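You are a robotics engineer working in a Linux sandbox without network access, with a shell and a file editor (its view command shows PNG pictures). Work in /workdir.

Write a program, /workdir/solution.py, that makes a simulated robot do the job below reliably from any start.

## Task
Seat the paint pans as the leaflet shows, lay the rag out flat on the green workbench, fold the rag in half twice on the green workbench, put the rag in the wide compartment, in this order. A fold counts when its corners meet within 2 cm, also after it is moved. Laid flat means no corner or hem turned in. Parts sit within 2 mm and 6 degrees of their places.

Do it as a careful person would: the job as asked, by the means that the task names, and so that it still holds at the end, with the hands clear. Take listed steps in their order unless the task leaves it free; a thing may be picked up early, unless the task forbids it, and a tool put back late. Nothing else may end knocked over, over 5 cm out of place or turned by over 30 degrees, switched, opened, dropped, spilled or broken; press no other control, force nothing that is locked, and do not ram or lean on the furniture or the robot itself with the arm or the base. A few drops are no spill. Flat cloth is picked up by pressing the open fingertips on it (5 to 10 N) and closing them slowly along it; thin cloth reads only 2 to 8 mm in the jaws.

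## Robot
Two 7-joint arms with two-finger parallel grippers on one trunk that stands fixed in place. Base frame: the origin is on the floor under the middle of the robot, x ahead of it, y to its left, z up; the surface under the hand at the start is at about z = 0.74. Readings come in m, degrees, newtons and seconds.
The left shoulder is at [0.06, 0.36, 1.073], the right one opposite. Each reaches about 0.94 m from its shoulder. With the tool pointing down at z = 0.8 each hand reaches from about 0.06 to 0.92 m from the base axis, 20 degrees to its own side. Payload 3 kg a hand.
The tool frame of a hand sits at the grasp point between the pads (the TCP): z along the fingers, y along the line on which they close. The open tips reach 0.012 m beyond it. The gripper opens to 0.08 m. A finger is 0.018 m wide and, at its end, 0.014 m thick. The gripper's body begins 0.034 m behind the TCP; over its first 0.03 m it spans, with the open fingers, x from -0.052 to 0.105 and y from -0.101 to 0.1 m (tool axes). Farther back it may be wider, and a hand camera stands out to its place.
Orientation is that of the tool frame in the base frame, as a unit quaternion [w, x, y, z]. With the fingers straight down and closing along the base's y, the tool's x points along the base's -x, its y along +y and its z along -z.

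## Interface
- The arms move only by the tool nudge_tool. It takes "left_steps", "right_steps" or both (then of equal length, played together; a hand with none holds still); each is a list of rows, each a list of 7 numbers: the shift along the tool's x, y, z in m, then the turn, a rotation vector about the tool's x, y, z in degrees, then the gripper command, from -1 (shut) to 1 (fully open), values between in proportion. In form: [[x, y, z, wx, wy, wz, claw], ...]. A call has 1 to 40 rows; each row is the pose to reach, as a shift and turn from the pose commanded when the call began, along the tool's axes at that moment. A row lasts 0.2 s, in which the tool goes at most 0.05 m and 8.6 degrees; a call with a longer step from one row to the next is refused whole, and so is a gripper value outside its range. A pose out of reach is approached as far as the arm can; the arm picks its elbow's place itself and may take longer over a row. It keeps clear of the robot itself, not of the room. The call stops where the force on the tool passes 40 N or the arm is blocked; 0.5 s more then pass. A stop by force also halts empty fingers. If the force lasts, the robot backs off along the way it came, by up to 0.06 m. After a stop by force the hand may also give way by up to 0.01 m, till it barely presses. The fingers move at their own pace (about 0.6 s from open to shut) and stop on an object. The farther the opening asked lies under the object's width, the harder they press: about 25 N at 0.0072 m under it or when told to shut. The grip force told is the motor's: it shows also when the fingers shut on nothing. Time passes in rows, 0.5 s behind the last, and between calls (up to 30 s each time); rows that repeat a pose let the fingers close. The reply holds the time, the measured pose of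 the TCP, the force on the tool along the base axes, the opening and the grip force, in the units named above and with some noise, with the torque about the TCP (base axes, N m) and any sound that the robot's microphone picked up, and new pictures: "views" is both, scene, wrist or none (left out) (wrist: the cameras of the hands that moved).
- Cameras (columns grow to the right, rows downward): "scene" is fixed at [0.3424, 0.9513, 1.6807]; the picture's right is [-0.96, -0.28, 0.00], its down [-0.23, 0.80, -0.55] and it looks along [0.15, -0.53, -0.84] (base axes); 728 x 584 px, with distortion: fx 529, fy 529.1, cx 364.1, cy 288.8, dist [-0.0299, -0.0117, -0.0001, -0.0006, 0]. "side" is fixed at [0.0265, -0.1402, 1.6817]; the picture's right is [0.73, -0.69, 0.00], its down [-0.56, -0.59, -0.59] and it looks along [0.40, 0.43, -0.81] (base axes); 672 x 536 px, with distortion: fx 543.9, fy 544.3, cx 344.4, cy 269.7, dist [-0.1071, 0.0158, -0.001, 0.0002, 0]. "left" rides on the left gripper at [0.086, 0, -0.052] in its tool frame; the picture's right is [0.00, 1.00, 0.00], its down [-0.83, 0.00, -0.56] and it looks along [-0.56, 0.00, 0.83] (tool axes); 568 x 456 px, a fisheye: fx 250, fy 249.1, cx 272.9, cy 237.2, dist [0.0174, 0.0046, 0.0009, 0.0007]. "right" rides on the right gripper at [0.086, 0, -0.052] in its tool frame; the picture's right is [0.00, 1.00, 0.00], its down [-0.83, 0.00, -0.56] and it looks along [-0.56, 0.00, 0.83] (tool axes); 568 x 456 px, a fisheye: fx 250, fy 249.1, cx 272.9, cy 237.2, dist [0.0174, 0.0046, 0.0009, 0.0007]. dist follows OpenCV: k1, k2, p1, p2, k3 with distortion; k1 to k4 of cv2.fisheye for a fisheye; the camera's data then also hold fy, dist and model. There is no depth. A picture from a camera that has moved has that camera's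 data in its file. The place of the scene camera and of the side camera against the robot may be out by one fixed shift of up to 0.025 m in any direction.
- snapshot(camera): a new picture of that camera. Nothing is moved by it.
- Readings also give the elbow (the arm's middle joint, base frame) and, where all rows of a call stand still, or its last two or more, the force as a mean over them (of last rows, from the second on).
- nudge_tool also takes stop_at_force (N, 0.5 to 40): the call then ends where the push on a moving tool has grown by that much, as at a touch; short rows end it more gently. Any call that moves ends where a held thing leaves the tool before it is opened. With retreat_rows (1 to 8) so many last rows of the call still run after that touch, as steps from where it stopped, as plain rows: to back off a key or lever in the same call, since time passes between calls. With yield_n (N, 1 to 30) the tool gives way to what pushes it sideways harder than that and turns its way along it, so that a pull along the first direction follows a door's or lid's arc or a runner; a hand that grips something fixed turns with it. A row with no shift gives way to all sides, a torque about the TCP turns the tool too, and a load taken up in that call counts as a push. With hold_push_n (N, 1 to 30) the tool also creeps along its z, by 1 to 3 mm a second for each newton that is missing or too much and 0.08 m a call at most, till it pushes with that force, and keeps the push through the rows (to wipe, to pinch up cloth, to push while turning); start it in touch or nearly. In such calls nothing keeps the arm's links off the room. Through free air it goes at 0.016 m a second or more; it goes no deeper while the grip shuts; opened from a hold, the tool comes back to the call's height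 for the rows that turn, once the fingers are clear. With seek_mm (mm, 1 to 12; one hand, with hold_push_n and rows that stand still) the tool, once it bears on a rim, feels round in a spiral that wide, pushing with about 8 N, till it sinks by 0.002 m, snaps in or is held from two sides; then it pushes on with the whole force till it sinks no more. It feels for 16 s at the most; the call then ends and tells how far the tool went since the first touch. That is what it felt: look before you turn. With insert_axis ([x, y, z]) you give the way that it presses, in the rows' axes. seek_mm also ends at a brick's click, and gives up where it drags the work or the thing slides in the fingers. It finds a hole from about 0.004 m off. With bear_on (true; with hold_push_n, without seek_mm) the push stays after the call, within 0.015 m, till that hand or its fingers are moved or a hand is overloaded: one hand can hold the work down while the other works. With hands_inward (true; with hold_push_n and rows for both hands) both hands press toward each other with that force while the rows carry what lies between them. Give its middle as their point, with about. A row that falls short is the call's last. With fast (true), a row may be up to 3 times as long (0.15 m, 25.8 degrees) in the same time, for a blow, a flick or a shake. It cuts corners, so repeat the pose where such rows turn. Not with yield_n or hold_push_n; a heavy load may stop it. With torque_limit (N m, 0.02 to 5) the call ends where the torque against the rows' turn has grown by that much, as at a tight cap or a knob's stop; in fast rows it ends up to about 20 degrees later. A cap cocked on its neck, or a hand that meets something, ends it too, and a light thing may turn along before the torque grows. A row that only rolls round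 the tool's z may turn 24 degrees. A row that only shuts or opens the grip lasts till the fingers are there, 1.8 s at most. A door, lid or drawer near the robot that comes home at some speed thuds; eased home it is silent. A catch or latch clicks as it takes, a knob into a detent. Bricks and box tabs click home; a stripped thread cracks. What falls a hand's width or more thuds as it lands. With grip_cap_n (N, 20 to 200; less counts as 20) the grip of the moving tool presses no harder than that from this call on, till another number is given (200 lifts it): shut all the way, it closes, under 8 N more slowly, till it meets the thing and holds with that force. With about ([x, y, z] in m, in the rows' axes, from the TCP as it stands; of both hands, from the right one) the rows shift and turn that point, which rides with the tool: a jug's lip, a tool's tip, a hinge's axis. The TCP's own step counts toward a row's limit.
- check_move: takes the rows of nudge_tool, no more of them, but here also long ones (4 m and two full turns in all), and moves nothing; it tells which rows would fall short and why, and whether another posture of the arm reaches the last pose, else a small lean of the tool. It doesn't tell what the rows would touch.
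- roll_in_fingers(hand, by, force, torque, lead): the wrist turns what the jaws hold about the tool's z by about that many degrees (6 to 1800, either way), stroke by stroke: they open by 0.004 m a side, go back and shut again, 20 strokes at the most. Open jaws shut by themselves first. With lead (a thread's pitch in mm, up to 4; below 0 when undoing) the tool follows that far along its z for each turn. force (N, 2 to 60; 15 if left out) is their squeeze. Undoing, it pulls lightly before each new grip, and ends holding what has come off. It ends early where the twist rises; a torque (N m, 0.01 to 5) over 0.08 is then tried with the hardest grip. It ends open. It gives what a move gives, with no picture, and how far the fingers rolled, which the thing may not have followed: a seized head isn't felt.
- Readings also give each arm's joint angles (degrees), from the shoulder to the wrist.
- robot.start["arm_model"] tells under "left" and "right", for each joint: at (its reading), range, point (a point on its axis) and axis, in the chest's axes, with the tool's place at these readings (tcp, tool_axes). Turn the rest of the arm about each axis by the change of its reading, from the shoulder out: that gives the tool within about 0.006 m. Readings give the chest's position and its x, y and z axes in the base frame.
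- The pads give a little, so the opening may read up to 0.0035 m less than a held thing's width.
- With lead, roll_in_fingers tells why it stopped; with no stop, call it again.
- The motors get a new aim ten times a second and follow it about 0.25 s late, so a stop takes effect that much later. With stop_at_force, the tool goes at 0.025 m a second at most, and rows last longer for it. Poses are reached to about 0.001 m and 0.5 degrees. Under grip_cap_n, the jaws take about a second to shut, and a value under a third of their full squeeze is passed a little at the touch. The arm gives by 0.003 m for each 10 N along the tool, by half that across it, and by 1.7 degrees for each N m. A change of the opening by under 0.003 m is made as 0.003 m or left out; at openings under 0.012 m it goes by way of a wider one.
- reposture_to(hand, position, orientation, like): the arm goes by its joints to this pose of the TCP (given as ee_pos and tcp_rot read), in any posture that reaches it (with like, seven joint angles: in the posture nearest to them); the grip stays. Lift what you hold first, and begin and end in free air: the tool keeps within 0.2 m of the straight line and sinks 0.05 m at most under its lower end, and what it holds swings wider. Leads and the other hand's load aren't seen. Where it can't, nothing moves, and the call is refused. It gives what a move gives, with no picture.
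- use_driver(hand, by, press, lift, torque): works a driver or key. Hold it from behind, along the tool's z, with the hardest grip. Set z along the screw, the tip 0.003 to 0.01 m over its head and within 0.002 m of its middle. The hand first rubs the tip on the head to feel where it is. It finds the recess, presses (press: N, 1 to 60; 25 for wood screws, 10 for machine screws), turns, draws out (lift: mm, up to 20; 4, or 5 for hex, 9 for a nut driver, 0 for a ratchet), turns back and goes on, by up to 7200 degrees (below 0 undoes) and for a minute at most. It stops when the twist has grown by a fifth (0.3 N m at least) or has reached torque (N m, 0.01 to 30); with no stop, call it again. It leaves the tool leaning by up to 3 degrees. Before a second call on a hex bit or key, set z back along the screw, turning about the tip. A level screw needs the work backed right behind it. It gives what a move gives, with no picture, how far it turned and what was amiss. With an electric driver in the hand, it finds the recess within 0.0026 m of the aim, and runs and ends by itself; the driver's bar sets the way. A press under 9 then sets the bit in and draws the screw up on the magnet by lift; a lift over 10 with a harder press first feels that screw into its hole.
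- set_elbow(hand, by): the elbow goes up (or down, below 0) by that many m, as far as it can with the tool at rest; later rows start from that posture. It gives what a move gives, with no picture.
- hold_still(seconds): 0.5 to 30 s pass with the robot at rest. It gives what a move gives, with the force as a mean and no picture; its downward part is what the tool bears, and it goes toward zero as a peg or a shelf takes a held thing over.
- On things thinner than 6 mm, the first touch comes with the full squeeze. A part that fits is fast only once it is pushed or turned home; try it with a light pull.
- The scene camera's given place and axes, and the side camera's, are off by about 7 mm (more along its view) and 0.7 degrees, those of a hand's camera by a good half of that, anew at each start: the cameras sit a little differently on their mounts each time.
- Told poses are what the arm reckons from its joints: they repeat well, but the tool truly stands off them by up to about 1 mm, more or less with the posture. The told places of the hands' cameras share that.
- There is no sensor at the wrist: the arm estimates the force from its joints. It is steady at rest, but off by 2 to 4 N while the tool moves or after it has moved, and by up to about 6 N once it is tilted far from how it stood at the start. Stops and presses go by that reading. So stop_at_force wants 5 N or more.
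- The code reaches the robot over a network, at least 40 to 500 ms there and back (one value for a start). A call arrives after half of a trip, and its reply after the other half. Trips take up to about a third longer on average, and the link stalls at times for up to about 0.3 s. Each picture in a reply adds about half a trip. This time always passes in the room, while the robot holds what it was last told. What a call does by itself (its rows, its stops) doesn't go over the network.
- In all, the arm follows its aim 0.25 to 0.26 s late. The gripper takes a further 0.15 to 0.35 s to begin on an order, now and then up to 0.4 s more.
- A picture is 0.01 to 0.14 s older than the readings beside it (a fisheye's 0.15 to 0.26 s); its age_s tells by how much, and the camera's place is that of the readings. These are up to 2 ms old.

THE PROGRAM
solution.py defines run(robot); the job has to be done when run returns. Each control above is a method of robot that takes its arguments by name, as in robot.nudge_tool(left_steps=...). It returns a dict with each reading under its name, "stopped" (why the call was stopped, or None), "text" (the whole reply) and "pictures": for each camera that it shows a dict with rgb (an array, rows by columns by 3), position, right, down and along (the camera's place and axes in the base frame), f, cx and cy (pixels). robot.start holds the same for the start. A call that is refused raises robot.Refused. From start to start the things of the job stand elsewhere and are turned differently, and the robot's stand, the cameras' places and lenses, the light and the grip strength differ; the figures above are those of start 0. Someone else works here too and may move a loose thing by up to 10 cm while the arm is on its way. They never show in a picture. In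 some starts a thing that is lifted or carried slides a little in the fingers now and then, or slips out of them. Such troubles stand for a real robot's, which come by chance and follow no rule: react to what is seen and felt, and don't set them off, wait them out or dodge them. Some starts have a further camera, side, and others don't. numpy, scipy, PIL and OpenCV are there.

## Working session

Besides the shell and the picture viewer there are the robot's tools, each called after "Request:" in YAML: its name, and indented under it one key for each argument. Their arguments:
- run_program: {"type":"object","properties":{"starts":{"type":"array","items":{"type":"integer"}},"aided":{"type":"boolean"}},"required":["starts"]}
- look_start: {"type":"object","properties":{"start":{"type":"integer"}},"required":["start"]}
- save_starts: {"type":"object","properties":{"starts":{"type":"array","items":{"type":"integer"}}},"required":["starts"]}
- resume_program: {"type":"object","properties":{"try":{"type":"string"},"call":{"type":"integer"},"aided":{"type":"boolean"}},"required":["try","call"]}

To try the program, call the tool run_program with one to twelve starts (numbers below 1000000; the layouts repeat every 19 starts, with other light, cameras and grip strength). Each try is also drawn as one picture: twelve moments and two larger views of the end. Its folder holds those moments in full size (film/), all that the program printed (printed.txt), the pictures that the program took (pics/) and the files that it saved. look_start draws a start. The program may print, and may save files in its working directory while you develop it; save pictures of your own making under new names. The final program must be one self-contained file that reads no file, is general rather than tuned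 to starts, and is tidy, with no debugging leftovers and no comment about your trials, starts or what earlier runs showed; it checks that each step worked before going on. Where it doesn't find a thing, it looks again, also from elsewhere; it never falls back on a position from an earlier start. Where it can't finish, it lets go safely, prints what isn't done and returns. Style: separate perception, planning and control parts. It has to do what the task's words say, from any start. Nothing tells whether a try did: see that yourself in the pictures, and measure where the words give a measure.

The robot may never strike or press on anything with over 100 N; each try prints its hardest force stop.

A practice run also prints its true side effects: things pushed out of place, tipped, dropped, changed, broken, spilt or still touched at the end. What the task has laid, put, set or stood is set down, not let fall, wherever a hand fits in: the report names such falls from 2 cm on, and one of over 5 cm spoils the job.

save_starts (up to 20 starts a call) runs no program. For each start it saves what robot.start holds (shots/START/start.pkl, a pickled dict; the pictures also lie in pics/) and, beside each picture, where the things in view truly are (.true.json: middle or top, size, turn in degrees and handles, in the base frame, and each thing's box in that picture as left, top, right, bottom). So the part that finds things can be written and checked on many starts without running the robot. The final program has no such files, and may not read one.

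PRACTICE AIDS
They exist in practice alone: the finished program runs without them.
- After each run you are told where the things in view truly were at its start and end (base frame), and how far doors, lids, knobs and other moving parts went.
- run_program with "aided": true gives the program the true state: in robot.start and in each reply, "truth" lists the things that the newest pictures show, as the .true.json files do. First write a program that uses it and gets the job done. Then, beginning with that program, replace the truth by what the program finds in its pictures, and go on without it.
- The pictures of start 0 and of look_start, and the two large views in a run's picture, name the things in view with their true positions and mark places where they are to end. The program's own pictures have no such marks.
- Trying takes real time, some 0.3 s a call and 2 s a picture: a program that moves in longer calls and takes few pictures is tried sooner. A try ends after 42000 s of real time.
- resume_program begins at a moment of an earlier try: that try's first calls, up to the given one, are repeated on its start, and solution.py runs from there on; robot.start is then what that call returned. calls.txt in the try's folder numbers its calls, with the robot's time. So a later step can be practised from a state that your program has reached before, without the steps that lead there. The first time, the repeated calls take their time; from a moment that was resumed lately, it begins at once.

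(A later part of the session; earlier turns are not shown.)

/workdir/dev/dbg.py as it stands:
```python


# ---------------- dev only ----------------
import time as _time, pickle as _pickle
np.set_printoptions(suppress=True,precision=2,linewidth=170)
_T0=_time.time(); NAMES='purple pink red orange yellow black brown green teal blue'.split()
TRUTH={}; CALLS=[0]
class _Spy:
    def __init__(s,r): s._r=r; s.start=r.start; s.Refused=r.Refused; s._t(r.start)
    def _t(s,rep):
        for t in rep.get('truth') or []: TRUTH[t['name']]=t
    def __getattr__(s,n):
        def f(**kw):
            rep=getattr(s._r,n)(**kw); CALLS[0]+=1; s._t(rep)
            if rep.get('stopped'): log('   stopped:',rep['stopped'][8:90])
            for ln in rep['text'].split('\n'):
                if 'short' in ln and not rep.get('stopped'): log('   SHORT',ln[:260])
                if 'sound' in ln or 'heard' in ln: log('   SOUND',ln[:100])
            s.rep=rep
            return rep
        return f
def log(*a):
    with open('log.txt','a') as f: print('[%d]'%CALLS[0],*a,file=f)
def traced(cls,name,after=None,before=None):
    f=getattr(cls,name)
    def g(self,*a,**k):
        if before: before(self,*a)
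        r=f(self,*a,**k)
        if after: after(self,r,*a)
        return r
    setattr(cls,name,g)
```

```bash
cd /workdir && ls -la . src dev && wc -l src/* && cat build.sh && cat src/a_head.py src/b_geometry.py src/c_view.py
```

```text
.:
total 144
drwxr-xr-x  9 agent agent  4096 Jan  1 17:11 .
drwxr-xr-x 22 root  root   4096 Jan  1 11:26 ..
-rwxr-xr-x  1 agent agent   274 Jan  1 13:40 build.sh
-rw-r--r--  1 agent agent  1134 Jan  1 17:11 corners.py
-rw-r--r--  1 agent agent   363 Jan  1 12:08 crop.py
drwxr-xr-x  2 agent agent  4096 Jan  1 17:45 dev
-rw-r--r--  1 agent agent   639 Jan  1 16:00 looks.py
-rw-r--r--  1 agent agent   695 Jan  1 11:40 montage.py
drwxr-xr-x  2 agent agent  4096 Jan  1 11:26 pics
drwxr-xr-x 51 agent agent  4096 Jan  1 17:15 runs
drwxr-xr-x 21 agent agent  4096 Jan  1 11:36 shots
-rw-r--r--  1 agent agent   537 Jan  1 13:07 show.py
-rw-r--r--  1 agent agent 81560 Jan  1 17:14 solution.py
drwxr-xr-x  2 agent agent  4096 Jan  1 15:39 src
drwxr-xr-x  3 agent agent  4096 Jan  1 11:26 start0
drwxr-xr-x  2 agent agent  4096 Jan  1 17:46 v

dev:
total 96
drwxr-xr-x 2 agent agent 4096 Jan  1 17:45 .
drwxr-xr-x 9 agent agent 4096 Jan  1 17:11 ..
-rw-r--r-- 1 agent agent 9584 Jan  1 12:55 base0.py
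-rw-r--r-- 1 agent agent  914 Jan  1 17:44 cal_test.py
-rw-r--r-- 1 agent agent 3979 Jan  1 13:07 cam0.py
-rw-r--r-- 1 agent agent 1199 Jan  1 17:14 dbg.py
-rw-r--r-- 1 agent agent  915 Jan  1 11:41 e1.py
-rw-r--r-- 1 agent agent  716 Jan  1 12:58 e2.py
-rw-r--r-- 1 agent agent 1341 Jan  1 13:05 e3.py
-rw-r--r-- 1 agent agent 1311 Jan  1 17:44 ears.py
-rw-r--r-- 1 agent agent  785 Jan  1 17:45 flat_data.py
-rw-r--r-- 1 agent agent 2133 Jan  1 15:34 hooks_pan.py
-rw-r--r-- 1 agent agent 2806 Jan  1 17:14 hooks_rag.py
-rw-r--r-- 1 agent agent 1106 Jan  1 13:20 lib.py
-rw-r--r-- 1 agent agent  275 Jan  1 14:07 p1.py
-rw-r--r-- 1 agent agent 1249 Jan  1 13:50 p2.py
-rw-r--r-- 1 agent agent 1127 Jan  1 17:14 plan_test.py
-rw-r--r-- 1 agent agent  171 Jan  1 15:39 r1.py
-rw-r--r-- 1 agent agent 1122 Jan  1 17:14 r2.py
-rw-r--r-- 1 agent agent 1448 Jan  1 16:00 ragdraw.py
-rw-r--r-- 1 agent agent 2212 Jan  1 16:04 x1.py
-rw-r--r-- 1 agent agent  619 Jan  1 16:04 x_common.py

src:
total 100
drwxr-xr-x 2 agent agent  4096 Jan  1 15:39 .
drwxr-xr-x 9 agent agent  4096 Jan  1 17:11 ..
-rw-r--r-- 1 agent agent  2144 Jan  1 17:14 a_head.py
-rw-r--r-- 1 agent agent  3886 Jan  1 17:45 b_geometry.py
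-rw-r--r-- 1 agent agent  3729 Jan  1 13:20 c_view.py
-rw-r--r-- 1 agent agent 12137 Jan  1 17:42 d_paint.py
-rw-r--r-- 1 agent agent  8718 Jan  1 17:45 e_rag.py
-rw-r--r-- 1 agent agent  8049 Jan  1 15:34 g_plan_paint.py
-rw-r--r-- 1 agent agent  9524 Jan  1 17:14 h_plan_rag.py
-rw-r--r-- 1 agent agent  5823 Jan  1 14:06 k_arms.py
-rw-r--r-- 1 agent agent 13881 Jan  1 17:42 m_pans.py
-rw-r--r-- 1 agent agent 10558 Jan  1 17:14 n_rag.py
   51 src/a_head.py
  125 src/b_geometry.py
   85 src/c_view.py
  231 src/d_paint.py
  184 src/e_rag.py
  166 src/g_plan_paint.py
  188 src/h_plan_rag.py
  118 src/k_arms.py
  288 src/m_pans.py
  203 src/n_rag.py
 1639 total
#!/bin/bash
# ./build.sh            -> final solution.py ;  ./build.sh dev/x.py -> with dev hooks
cd /workdir; if [ -z "$1" ]; then cat src/*.py > solution.py; else cat src/*.py dev/dbg.py "$@" > solution.py; fi; python -c "import ast;ast.parse(open('solution.py').read())"
"""Seats the paint pans, then lays out, folds and stows the rag.

Parts: geometry, perception, planning, control, and the job that ties them together.
Lengths are in metres, angles in degrees, and places in the base frame unless said otherwise.
"""
from dataclasses import dataclass, replace
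from itertools import permutations, product

import cv2
import numpy as np
from scipy import ndimage
from scipy.optimize import least_squares, linear_sum_assignment
from scipy.spatial.transform import Rotation

# The robot.
BENCH_GUESS = 0.74
MAX_OPENING = 0.08
TIP_REACH = 0.012
WRIST_LENGTH = 0.207
FINGER_WIDTH = 0.018
FINGER_PROFILE = ((0.0, 0.014), (0.015, 0.014), (0.031, 0.026), (0.046, 0.026))  # height, thickness
BODY_SPANS = (((-0.052, 0.035), (-0.101, 0.101)), ((0.035, 0.105), (-0.045, 0.045)))  # x, y
CAMERA_PLACE = np.array([0.086, 0.0, -0.052])
CAMERA_AXIS = np.array([-0.563, 0.0, 0.826])

# A pan, in a frame on the middle of its top face with x along its length.
PAN_SIZE = np.array([0.046, 0.028, 0.014])
PAINT_HALF = np.array([0.02125, 0.0123])

# The paint set, in the frame of the tray: on its top face, amid the swatches, x toward the leaflet.
# Each well lies behind the swatch of its colour; they are listed in the leaflet's order.
SWATCH_HALF = np.array([0.0061, 0.0128])
SWATCHES = np.array([[x, 0.034 * k, 0.0] for x in (0.051, -0.051) for k in range(-2, 3)])
WELLS = SWATCHES + [0.0348, 0.0001, 0.0]
WELL_HALF = np.array([0.0236, 0.0146])
TRAY_LOW, TRAY_HIGH = np.array([-0.084, -0.089]), np.array([0.144, 0.089])
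BENCH_LEVEL, BOARD_LEVEL, FLOOR_LEVEL, RIM_LEVEL = -0.0205, -0.0115, -0.0055, 0.0125
COMPARTMENT_MIDDLE = np.array([0.030, 0.2105, FLOOR_LEVEL])
COMPARTMENT_HALF = np.array([0.113, 0.112])
BOARD = (np.array([-0.227, -0.1325, BENCH_LEVEL]), np.array([0.163, 0.3675, BOARD_LEVEL]))
BOX = (np.array([-0.0925, -0.0975, BOARD_LEVEL]), np.array([0.1525, 0.3325, RIM_LEVEL]))
LEAFLET = (np.array([0.205, -0.128, BENCH_LEVEL]), np.array([0.45, 0.36, 0.2]))
RAIL_WIDTH, RAIL_LEVEL, WALL = 0.012, 0.0005, 0.009

# The rag.
RAG_SIDE = 0.315
LAYS = 24


class Unfinished(Exception):
    """A step could not be done."""


# ======================================================================================
# Geometry
# ======================================================================================

UP = np.array([0.0, 0.0, 1.0])


def length(vector):
    return float(np.linalg.norm(vector))


def unit(vector):
    return np.asarray(vector, float) / (length(vector) + 1e-12)


def heading(vector):
    return float(np.degrees(np.arctan2(vector[1], vector[0])))


def toward(angle):
    return np.array([np.cos(np.radians(angle)), np.sin(np.radians(angle))])


def square_to(vector):
    return np.array([-vector[1], vector[0]])


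def crossing(first, second):
    """Where two lines meet, each given by a point and a direction."""
    steps = np.linalg.lstsq(np.transpose([first[1], -second[1]]), second[0] - first[0], rcond=None)[0]
    return first[0] + steps[0] * first[1]


def at_height(point, z):
    return np.array([point[0], point[1], z])


def wrapped(angle, middle=0.0, period=360.0):
    """The angle, changed by whole periods, that lies nearest to middle."""
    return (angle - middle + period / 2) % period - period / 2 + middle


def turned(rotation_vector):
    return Rotation.from_rotvec(rotation_vector, degrees=True).as_matrix()


@dataclass(frozen=True)
class Frame:
    """A place and three axes, which are the columns of a matrix."""
    origin: np.ndarray
    axes: np.ndarray

    @staticmethod
    def level(origin, yaw):
        return Frame(np.asarray(origin, float), turned(UP * yaw))

    @property
    def yaw(self):
        return heading(self.axes[:, 0])

    @property
    def tilt(self):
        return float(np.degrees(np.arccos(min(1.0, abs(self.axes[2, 2])))))

    def to_base(self, points):
        return self.origin + np.asarray(points) @ self.axes.T

    def to_local(self, points):
        return (np.asarray(points) - self.origin) @ self.axes

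    def moved(self, shift, turn=(0.0, 0.0, 0.0)):
        """This frame shifted and turned along its own axes."""
        return Frame(self.to_base(shift), self.axes @ turned(turn))

    def carrying(self, other):
        return Frame(self.to_base(other.origin), self.axes @ other.axes)

    def inverse(self):
        return Frame(-self.origin @ self.axes, self.axes.T)


@dataclass(frozen=True)
class Pose:
    """A pose of a hand. At yaw 0 it closes along y and its camera looks along x.

    The yaw is not wrapped, so it also tells which way round the wrist has turned. The lean is
    a level vector: the direction in which the top of the hand leans, and by how many degrees.
    An opening of None leaves the fingers as they are.
    """
    position: np.ndarray
    yaw: float
    lean: tuple = (0.0, 0.0)
    opening: float = None

    @staticmethod
    def of(frame, near_yaw, opening=None):
        back = -frame.axes[:, 2]
        lean = unit(back[:2]) * frame.tilt
        upright = turned([lean[1], -lean[0], 0.0]) @ frame.axes
        return Pose(frame.origin, wrapped(heading(-upright[:, 0]), near_yaw), lean, opening)

    @property
    def frame(self):
        upright = turned(UP * self.yaw) @ np.diag([-1.0, 1.0, -1.0])
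        return Frame(np.asarray(self.position, float), turned([-self.lean[1], self.lean[0], 0.0]) @ upright)

    def shifted(self, shift):
        return replace(self, position=self.position + np.asarray(shift))

    def backed(self, distance):
        return self.shifted(-distance * self.frame.axes[:, 2])

    def at(self, z):
        return replace(self, position=at_height(self.position, z))

    def opened(self, opening):
        return replace(self, opening=opening)

    def blend(self, other, share):
        def mix(a, b):
            return np.asarray(a) + (np.asarray(b) - np.asarray(a)) * share
        return Pose(mix(self.position, other.position), float(mix(self.yaw, other.yaw)),
                    mix(self.lean, other.lean), other.opening)


# ======================================================================================
# Perception: pictures
# ======================================================================================

class Mount:
    """How far a camera sits off its told pose: a shift and a turn along its own axes."""

    def __init__(self):
        self.error = np.zeros(6)


class View:
    """A picture from a hand's fisheye camera, with the means to relate it to places."""

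    def __init__(self, picture, mount):
        self.rgb = np.asarray(picture["rgb"], np.float32)
        left, _, right = np.linalg.svd(np.array([picture[key] for key in ("right", "down", "along")], float).T)
        self.told = Frame(np.array(picture["position"], float), left @ right)
        self.focal = np.array([picture["f"], picture.get("fy", picture["f"])])
        self.middle = np.array([picture["cx"], picture["cy"]])
        self.lens = np.array([*picture.get("dist", [0.0] * 4)[3::-1], 1.0])
        self.mount = mount

    @property
    def camera(self):
        return self.told.moved(self.mount.error[:3], self.mount.error[3:])

    def project(self, points):
        local = self.camera.to_local(points)
        radius = np.hypot(local[..., 0], local[..., 1]) + 1e-12
        angle = np.arctan2(radius, local[..., 2])
        spread = angle * np.polyval(self.lens, angle ** 2) / radius
        return local[..., :2] * spread[..., None] * self.focal + self.middle

    def rays(self, pixels):
        flat = (np.asarray(pixels, float) - self.middle) / self.focal
        radius = np.linalg.norm(flat, axis=-1, keepdims=True) + 1e-12
        angle = radius
        for _ in range(5):
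            angle = radius / np.polyval(self.lens, angle ** 2)
        return np.concatenate([flat * np.sin(angle) / radius, np.cos(angle)], -1) @ self.camera.axes.T

    def on_plane(self, pixels, frame):
        """Where the rays of these pixels meet the frame's xy plane, in that frame."""
        eye, rays = frame.to_local(self.camera.origin), self.rays(pixels) @ frame.axes
        return eye - rays * (eye[2] / rays[..., 2:])

    def colours(self, points):
        pixels = self.project(points).astype(np.float32)
        rows = pixels.reshape(-1, pixels.shape[-2], 2)
        return cv2.remap(self.rgb, rows[..., 0], rows[..., 1], cv2.INTER_CUBIC).reshape(*pixels.shape[:-1], 3)

    def shows(self, points):
        """Whether the points lie within the picture and above the gripper's body in it."""
        pixels = self.project(points)
        local = self.camera.to_local(points)
        height, width = self.rgb.shape[:2]
        return ((pixels > 2).all(-1) & (pixels < [width - 3, height - 3]).all(-1)
                & (np.linalg.norm((pixels - self.middle) / self.focal, axis=-1) < 1.1)
                & (local[..., 1] < 0.85 * local[..., 2]))


class Grid:
    """A level raster: its rows run along x and its columns along y."""

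    def __init__(self, middle, half, z, step):
        self.step, self.z = step, z
        self.corner = np.asarray(middle[:2], float) - half
        self.shape = tuple(np.round(2 * np.broadcast_to(half, 2) / step).astype(int))

    def points(self):
        return self.place(np.moveaxis(np.indices(self.shape), 0, -1))

    def place(self, cells):
        flat = self.corner + np.asarray(cells, float) * self.step
        return np.concatenate([flat, np.full(flat.shape[:-1] + (1,), self.z)], -1)

    def cell(self, points):
        return (np.asarray(points)[..., :2] - self.corner) / self.step

    def read(self, image, points):
        cells = np.moveaxis(self.cell(points), -1, 0)
        return ndimage.map_coordinates(image.astype(np.float32), cells.reshape(2, -1), order=1).reshape(cells.shape[1:])
```

```bash
cd /workdir && cat src/e_rag.py src/h_plan_rag.py
```

```text
# ======================================================================================
# Perception: the bench and the rag
# ======================================================================================

@dataclass(frozen=True)
class Area:
    """A level rectangle, between two corners in a frame."""
    frame: Frame
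    low: np.ndarray
    high: np.ndarray

    @property
    def z(self):
        return float(self.frame.origin[2])

    def place(self, x, y):
        return self.frame.to_base([x, y, 0.0])

    def holds(self, points, margin=0.0):
        local = self.frame.to_local(points)[..., :2]
        return ((local > self.low + margin) & (local < self.high - margin)).all(-1)


def warmth(image):
    """Below zero for the green bench, above zero for cream cloth and wood."""
    return (2 * image[..., 0] - image[..., 1] - image[..., 2]) / (image.sum(-1) + 10)


def disc(radius):
    return cv2.getStructuringElement(cv2.MORPH_ELLIPSE, (2 * radius + 1,) * 2)


def largest_patch(mask):
    labels, count = ndimage.label(mask)
    return labels == 1 + np.bincount(labels.ravel(), minlength=2)[1:].argmax() if count else mask


def find_bench(view, board):
    """The free part of the bench's top beside the paint board, or None."""
    frame = board.moved([0.0, BOARD[0][1], BENCH_LEVEL])
    grid = Grid(frame.to_base([0.0, -0.3, 0.0]), 0.55, frame.origin[2], 0.003)
    points = grid.points()
    local = frame.to_local(points)
    image = view.colours(points)
    seen = view.shows(points) & (local[..., 1] < 0)
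    hue = cv2.GaussianBlur(image / (image.sum(-1, keepdims=True) + 10), (0, 0), 1.0)
    beside = hue[seen & (abs(local[..., :2] - [0.0, -0.2]) < 0.17).all(-1)]
    if not len(beside):
        return None
    greenness = beside[:, 1] - beside[:, 0]
    top = np.median(beside[greenness >= np.percentile(greenness, 60)], axis=0)
    green = (seen & (np.linalg.norm(hue - top, axis=-1) < 0.04)).astype(np.uint8)
    green = largest_patch(cv2.morphologyEx(green, cv2.MORPH_OPEN, disc(3)) > 0)
    if green.sum() * grid.step ** 2 < 0.1:
        return None
    return Area(frame, np.percentile(local[green, :2], 0.3, axis=0), np.array([local[green, 0].max(), 0.0]))


@dataclass(frozen=True)
class Corner:
    """A point of the rag's outline, with the directions in which its two sides leave it.

    Its trust, from 0 to 1, tells how much it looks like a true corner that lies open.
    """
    point: np.ndarray
    sides: np.ndarray
    trust: float

    @property
    def inward(self):
        return unit(self.sides.sum(0))

    @property
    def angle(self):
        return float(np.degrees(np.arccos(np.clip(self.sides[0] @ self.sides[1], -1, 1))))


class Cloth:
    """The rag as one picture from above shows it, laid onto a level just over the bench."""

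    STEP = 0.001

    def __init__(self, view, area, thickness=0.002):
        self.area = area
        self.grid = Grid(view.camera.origin, 0.4, area.z + thickness, self.STEP)
        points = self.grid.points()
        image = view.colours(points)
        local = view.camera.to_local(points)
        seen = view.shows(points) & (local[..., 1] < 0.3 * local[..., 2]) & area.holds(points, 0.004)
        warm = cv2.GaussianBlur(warmth(image), (0, 0), 1.0)
        bench = seen & (warm <= np.percentile(warm[seen], 35))
        mask = (seen & (warm > np.median(warm[bench]) + 0.115)).astype(np.uint8)
        mask = largest_patch(cv2.morphologyEx(mask, cv2.MORPH_OPEN, disc(2)) > 0).astype(np.uint8)
        self.mask = self._sharpened(mask, image[..., 0], seen)
        red = (image[..., 0] - image[..., 1]) / (image.sum(-1) + 10)
        self.stripes = self.mask & (red > 0.085)
        self.size = float(self.mask.sum()) * self.STEP ** 2
        self.cut_off = bool((cv2.dilate(self.mask.astype(np.uint8), disc(3)).astype(bool) & ~seen).any())
        outlines = cv2.findContours(self.mask.astype(np.uint8), cv2.RETR_EXTERNAL, cv2.CHAIN_APPROX_NONE)[0]
        self.outline = self._resampled(max(outlines, key=len)[:, 0, ::-1]) if self.size > 0.002 else None

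    @property
    def middle(self):
        return self.grid.place(ndimage.center_of_mass(self.mask))[:2]

    @staticmethod
    def _sharpened(mask, shade, seen):
        """Mends the notches of paint stains, and puts the edge midway between cloth and bench."""
        def local_mean(weights, spread):
            weights = weights.astype(np.float32)
            return cv2.GaussianBlur(shade * weights, (0, 0), spread) / (cv2.GaussianBlur(weights, (0, 0), spread) + 1e-6)

        hull = cv2.morphologyEx(mask, cv2.MORPH_CLOSE, disc(18))
        core, near = cv2.erode(mask, disc(3)) > 0, cv2.dilate(hull, disc(3)) > 0
        cloth, bench = local_mean(core, 12), local_mean(seen & ~near, 12)
        mask = core | (near & seen & (shade > bench + 0.42 * (cloth - bench)))
        return ndimage.binary_fill_holes(largest_patch(cv2.morphologyEx(mask.astype(np.uint8), cv2.MORPH_OPEN, disc(1)) > 0))

    def _resampled(self, cells):
        """The outline as points a step apart."""
        points = ndimage.gaussian_filter1d(self.grid.place(cells)[:, :2], 1.5, axis=0, mode="wrap")
        way = np.concatenate([[0.0], np.cumsum(np.linalg.norm(np.diff(points, axis=0), axis=1))])
        return np.transpose([np.interp(np.arange(0, way[-1], self.STEP), way, values) for values in points.T])

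    def covers(self, points):
        return float(self.grid.read(self.mask, np.asarray(points)).mean())

    def corners(self):
        """The places where the outline juts out."""
        ahead, behind = (np.roll(self.outline, shift, axis=0) - self.outline for shift in (-28, 28))
        sharpness = (ahead * behind).sum(1) / np.linalg.norm(ahead, axis=1) / np.linalg.norm(behind, axis=1)
        juts = self.grid.read(self.mask, self.outline + (ahead + behind) / 4) > 0.5
        sharpness = np.where(juts, sharpness, -1.0)
        peaks = (sharpness == ndimage.maximum_filter1d(sharpness, 41, mode="wrap")) & (sharpness > -0.75)
        return [self._corner(index) for index in np.flatnonzero(peaks)]

    def _corner(self, index):
        middles, sides, bends = [], [], []
        for way in (1, -1):
            run = self.outline.take(index + way * np.arange(5, 46), axis=0, mode="wrap")
            _, spreads, axes = np.linalg.svd(run - run.mean(0))
            middles.append(run.mean(0))
            sides.append(axes[0] * np.sign(axes[0] @ (run[-1] - run[0])))
            bends.append(spreads[1] / np.sqrt(len(run)))
        point = self.outline[index]
        tip = crossing(*zip(middles, sides))
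        blunt = length(tip - point)
        corner = Corner(tip if blunt < 0.006 else point, np.array(sides), 0.0)
        square = np.exp(-(max(0.0, corner.angle - 92, 0.5 * (84 - corner.angle)) / 16) ** 2)
        crisp = np.exp(-(max(bends) / 0.003) ** 2 - (max(0.0, blunt - 0.003) / 0.008) ** 2)
        stripe = max(self._stripe_along(corner.point, a, b) for a, b in (sides, sides[::-1]))
        return replace(corner, trust=float(square * crisp * (0.35 + 0.65 * stripe)))

    def _stripe_along(self, point, side, other):
        """How fully a stripe runs beside this side of a corner, as it does along a hem."""
        across = unit(other - (other @ side) * side)
        spots = (point + np.linspace(0.012, 0.045, 12)[:, None, None] * side
                 + np.linspace(0.006, 0.05, 45)[:, None] * across)
        red = self.grid.read(self.stripes, spots) > 0.5
        return float((red[:, 8:32].any(1) & ~red[:, :4].any(1)).mean())

    def box(self):
        """The corners of the least rectangle round the rag."""
        return cv2.boxPoints(cv2.minAreaRect((self.outline * 1000).astype(np.float32))).astype(float) / 1000

    def quad(self, reach=(0.024, 0.075)):
        """Where the four sides of the outline would meet, in turn, judged by their stretches near each corner."""
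        box, points = self.box(), []
        for k, corner in enumerate(box):
            lines = []
            for neighbour in (box[k - 1], box[(k + 1) % 4]):
                along = unit(neighbour - corner)
                local = (self.outline - corner) @ np.transpose([along, square_to(along)])
                run = local[(local[:, 0] > reach[0]) & (local[:, 0] < reach[1]) & (abs(local[:, 1]) < reach[0])]
                slope, offset = np.polyfit(*run.T, 1) if len(run) > 20 else (0.0, 0.0)
                lines.append((corner + offset * square_to(along), along + slope * square_to(along)))
            points.append(crossing(*lines))
        return np.array(points)

    def gaps(self, points):
        """How far points lie from the outline."""
        return np.linalg.norm(np.asarray(points)[:, None] - self.outline, axis=-1).min(1)


# ======================================================================================
# Planning: the rag
# ======================================================================================

# Ways of laying hanging cloth down. Each station: advance, height of the TCP over the bench, lean.
# They set out shallowly, so that the lower end is drawn along and does not tuck under.
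HEM_LAY = ((-0.235, 0.32, 27), (-0.225, 0.295, 27), (-0.125, 0.26, 18), (-0.025, 0.16, 9), (0.105, 0.05, 0), (0.115, 0.02, 0))
LONG_LAY = ((-0.235, 0.385, 29), (-0.225, 0.36, 29), (-0.105, 0.265, 18), (-0.015, 0.17, 9), (0.105, 0.05, 0), (0.115, 0.02, 0))
SETBACK = 0.022


def overhead(point, height, yaw=0.0):
    """The pose whose camera looks straight down on a point, with the fingers out of the way."""
    pose = Pose(np.zeros(3), yaw, 16 * toward(yaw), MAX_OPENING)
    return pose.shifted(point + UP * height - pose.frame.to_base(CAMERA_PLACE))


def within_reach(hand, shoulder, pose, period=360.0):
    """The pose with its yaw in the wrist's range, or None if the arm can't take it."""
    offset = (pose.position - shoulder)[:2]
    easiest = heading(offset) + (-45 if hand == "left" else 45)
    yaw = wrapped(pose.yaw, easiest, period)
    return replace(pose, yaw=yaw) if abs(yaw - easiest) < 148 and 0.365 < length(offset) < 0.8 else None


def hands_apart(poses):
    """The gap between the bodies of the two grippers."""
    left, right = poses.values()
    return min(float(Block(a.frame, (-0.052, -0.101, -0.1), (0.105, 0.101, -0.034)).distance(
        b.frame.to_base(hand_points(MAX_OPENING))).min()) for a, b in ((left, right), (right, left)))


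@dataclass(frozen=True)
class Hold:
    """Both hands facing each other across a middle. At angle 0 the left one is on the +y side.

    The splay leans them apart; the lean tips both along the direction of the angle.
    """
    middle: np.ndarray
    angle: float
    half: float
    splay: float = 0.0
    lean: float = 0.0

    @staticmethod
    def of(poses):
        left, right = poses["left"], poses["right"]
        line = (left.position - right.position)[:2]
        return Hold((left.position + right.position) / 2, wrapped(heading(line) - 90), length(line) / 2, float(left.lean @ unit(line)))

    def poses(self, opening=None):
        forward = toward(self.angle)
        across = square_to(forward)
        return {hand: Pose(self.middle + at_height(side * self.half * across, 0.0), self.angle - 90 * side,
                           self.lean * forward + side * self.splay * across, opening)
                for hand, side in (("left", 1), ("right", -1))}

    def at(self, z):
        return replace(self, middle=at_height(self.middle, z))

    def swung_to(self, other):
        """The holds on the way to another one, close enough to keep the hands' distance."""
        count = 1 + int(abs(other.angle - self.angle) / 12)
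        return [replace(other, middle=self.middle + (other.middle - self.middle) * share,
                        angle=self.angle + (other.angle - self.angle) * share) for share in np.arange(1, count + 1) / count]

    def laying(self, stations, way, bench):
        """The holds that lay the cloth from here, forward if way is 1 and backward if it is -1."""
        return [replace(self, middle=at_height(self.middle[:2] + way * advance * toward(self.angle), bench + height),
                        lean=way * lean) for advance, height, lean in stations]


def paths_of(holds, opening=None):
    return {hand: [hold.poses(opening)[hand] for hold in holds] for hand in ("left", "right")}


@dataclass(frozen=True)
class Pinch:
    """Where one hand or both take the rag, and on which side of them its free edge lies."""
    poses: dict
    outward: np.ndarray
    score: float
    is_hem: bool = False


def hem_pose(corner, other, z):
    """The pose that takes a corner closing across the side that leads toward the other one."""
    along = max(corner.sides, key=lambda side: side @ (other.point - corner.point))
    inward = square_to(along) * np.sign(square_to(along) @ corner.inward)
    setback = max(SETBACK, 0.005 + 0.048 / np.tan(np.radians(np.clip(corner.angle, 45, 89))))
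    return Pose(at_height(corner.point + setback * along + 0.029 * inward, z), heading(along), opening=0.043), inward


def end_pose(cloth, corner, along, z):
    """The pose nearest to a jutting end that has both fingers on the cloth, closing across a line."""
    across = square_to(along)
    pads = np.array([a * along + b * across for a in (-0.012, 0.0, 0.012) for b in (-0.028, -0.018, 0.018, 0.028)])
    steps = sorted(product(np.arange(0.022, 0.09, 0.003), np.arange(-0.045, 0.046, 0.003)), key=length)
    spots = corner.point + np.array(steps) @ np.array([along, across])
    on_cloth = cloth.grid.read(cloth.mask, spots[:, None] + pads).min(1) > 0.5
    return Pose(at_height(spots[on_cloth.argmax()], z), heading(along), opening=0.046) if on_cloth.any() else None


def paired(left, right, shoulders):
    """The two poses fitted to the arms, leaning apart if they must, or None."""
    line = unit(left.position - right.position)[:2]
    for splay in (0.0, 12.0):
        poses = {hand: within_reach(hand, shoulders[hand], replace(pose, lean=side * splay * line))
                 for hand, pose, side in (("left", left, 1), ("right", right, -1))}
        if None not in poses.values() and hands_apart(poses) > 0.015:
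            return poses
    return None


def hem_pinch(left, right, shoulders, z):
    """The way to take two corners as the ends of one hem, or None."""
    span, angle = length(left.point - right.point), wrapped(heading(left.point - right.point) - 90)
    if not 0.17 < span < RAG_SIDE + 0.03 or abs(angle) > 100:
        return None
    (left_pose, left_in), (right_pose, right_in) = hem_pose(left, right, z), hem_pose(right, left, z)
    poses = paired(left_pose, right_pose, shoulders)
    if poses is None:
        return None
    askew = np.array([wrapped(left_pose.yaw - angle + 90), wrapped(right_pose.yaw - angle - 90)])
    fit = np.exp(-(askew @ askew) / 55 ** 2 - (max(0.0, RAG_SIDE - 0.012 - span) / 0.11) ** 2 - (angle / 300) ** 2)
    fit *= 1.0 if left_in @ right_in > 0 else 0.3
    return Pinch(poses, -unit(left_in + right_in), float(fit * np.sqrt((left.trust + 0.06) * (right.trust + 0.06))), True)


def stretch_pinch(cloth, left, right, shoulders, z):
    """The way to take any two ends of the rag and stretch it between them, or None."""
    line, span = unit(left.point - right.point), length(left.point - right.point)
    angle = wrapped(heading(line) - 90)
    if span < 0.14 or abs(angle) > 100 or left.inward @ line > -0.2 or right.inward @ line < 0.2:
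        return None
    ends = end_pose(cloth, left, unit(left.inward - 2 * line), z), end_pose(cloth, right, unit(right.inward + 2 * line), z)
    poses = None if None in ends else paired(*ends, shoulders)
    if poses is None:
        return None
    aside = (cloth.outline - left.point) @ square_to(line)
    outward = square_to(line) * (1 if aside.max() < -aside.min() else -1)
    is_long_fold = span > RAG_SIDE + 0.03 and min(aside.max(), -aside.min()) < 0.06
    worth = min(span, RAG_SIDE) / RAG_SIDE * ((left.trust + 0.15) * (right.trust + 0.15)) ** 0.25
    return Pinch(poses, outward, float(0.25 * worth * np.exp(-(angle / 200) ** 2) * (0.3 if is_long_fold else 1.0)))


def lone_pinches(cloth, corner, shoulders, z):
    """Ways for one hand to take an end of the rag."""
    pose = end_pose(cloth, corner, corner.inward, z)
    for hand, shoulder in shoulders.items():
        reached = pose and within_reach(hand, shoulder, pose, period=180)
        if reached:
            yield Pinch({hand: reached}, -corner.inward, 0.01 * (1 + corner.trust))


def plan_opening(cloth, shoulders, obstacles, z, last_outward, missed):
    """The pinch most likely to open the rag further: by a hem if one shows, else by two ends.

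    Of like hems the one is preferred that hung free the last time, since that lands clean.
    Places where the fingers have just missed the cloth are shunned.
    """
    def merit(pinch):
        value = pinch.score * (1 - 0.15 * (pinch.outward @ last_outward))
        for hand, pose in pinch.poses.items():
            reach = length((pose.position - shoulders[hand])[:2])
            value *= np.exp(-(max(0.0, reach - 0.75, 0.41 - reach) / 0.06) ** 2)
            value *= 0.5 ** sum(length(pose.position - place) < 0.02 for place in missed)
        return value

    def has_room(pinch):
        return all(cloth.area.holds(pose.position, 0.03) and clearance(pose, obstacles) > 0.005 for pose in pinch.poses.values())

    corners = cloth.corners()
    pinches = [pinch for corner in corners for pinch in lone_pinches(cloth, corner, shoulders, z)]
    for left, right in permutations(corners, 2):
        pinches += [hem_pinch(left, right, shoulders, z), stretch_pinch(cloth, left, right, shoulders, z)]
    return max(filter(has_room, filter(None, pinches)), key=merit, default=None)


def is_flat(cloth):
    """Whether the outline is the whole square, with no corner or hem turned in."""
    quad = cloth.quad()
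    sides = np.linalg.norm(quad - np.roll(quad, 1, axis=0), axis=1)
    diagonals = np.linalg.norm(quad[:2] - quad[2:], axis=1)
    return (sides.min() > RAG_SIDE - 0.012 and diagonals.min() > 2 ** 0.5 * RAG_SIDE - 0.012 and np.ptp(diagonals) < 0.015
            and cloth.size > 0.97 * RAG_SIDE ** 2 and sum(corner.trust > 0.4 for corner in cloth.corners()) == 4)
```

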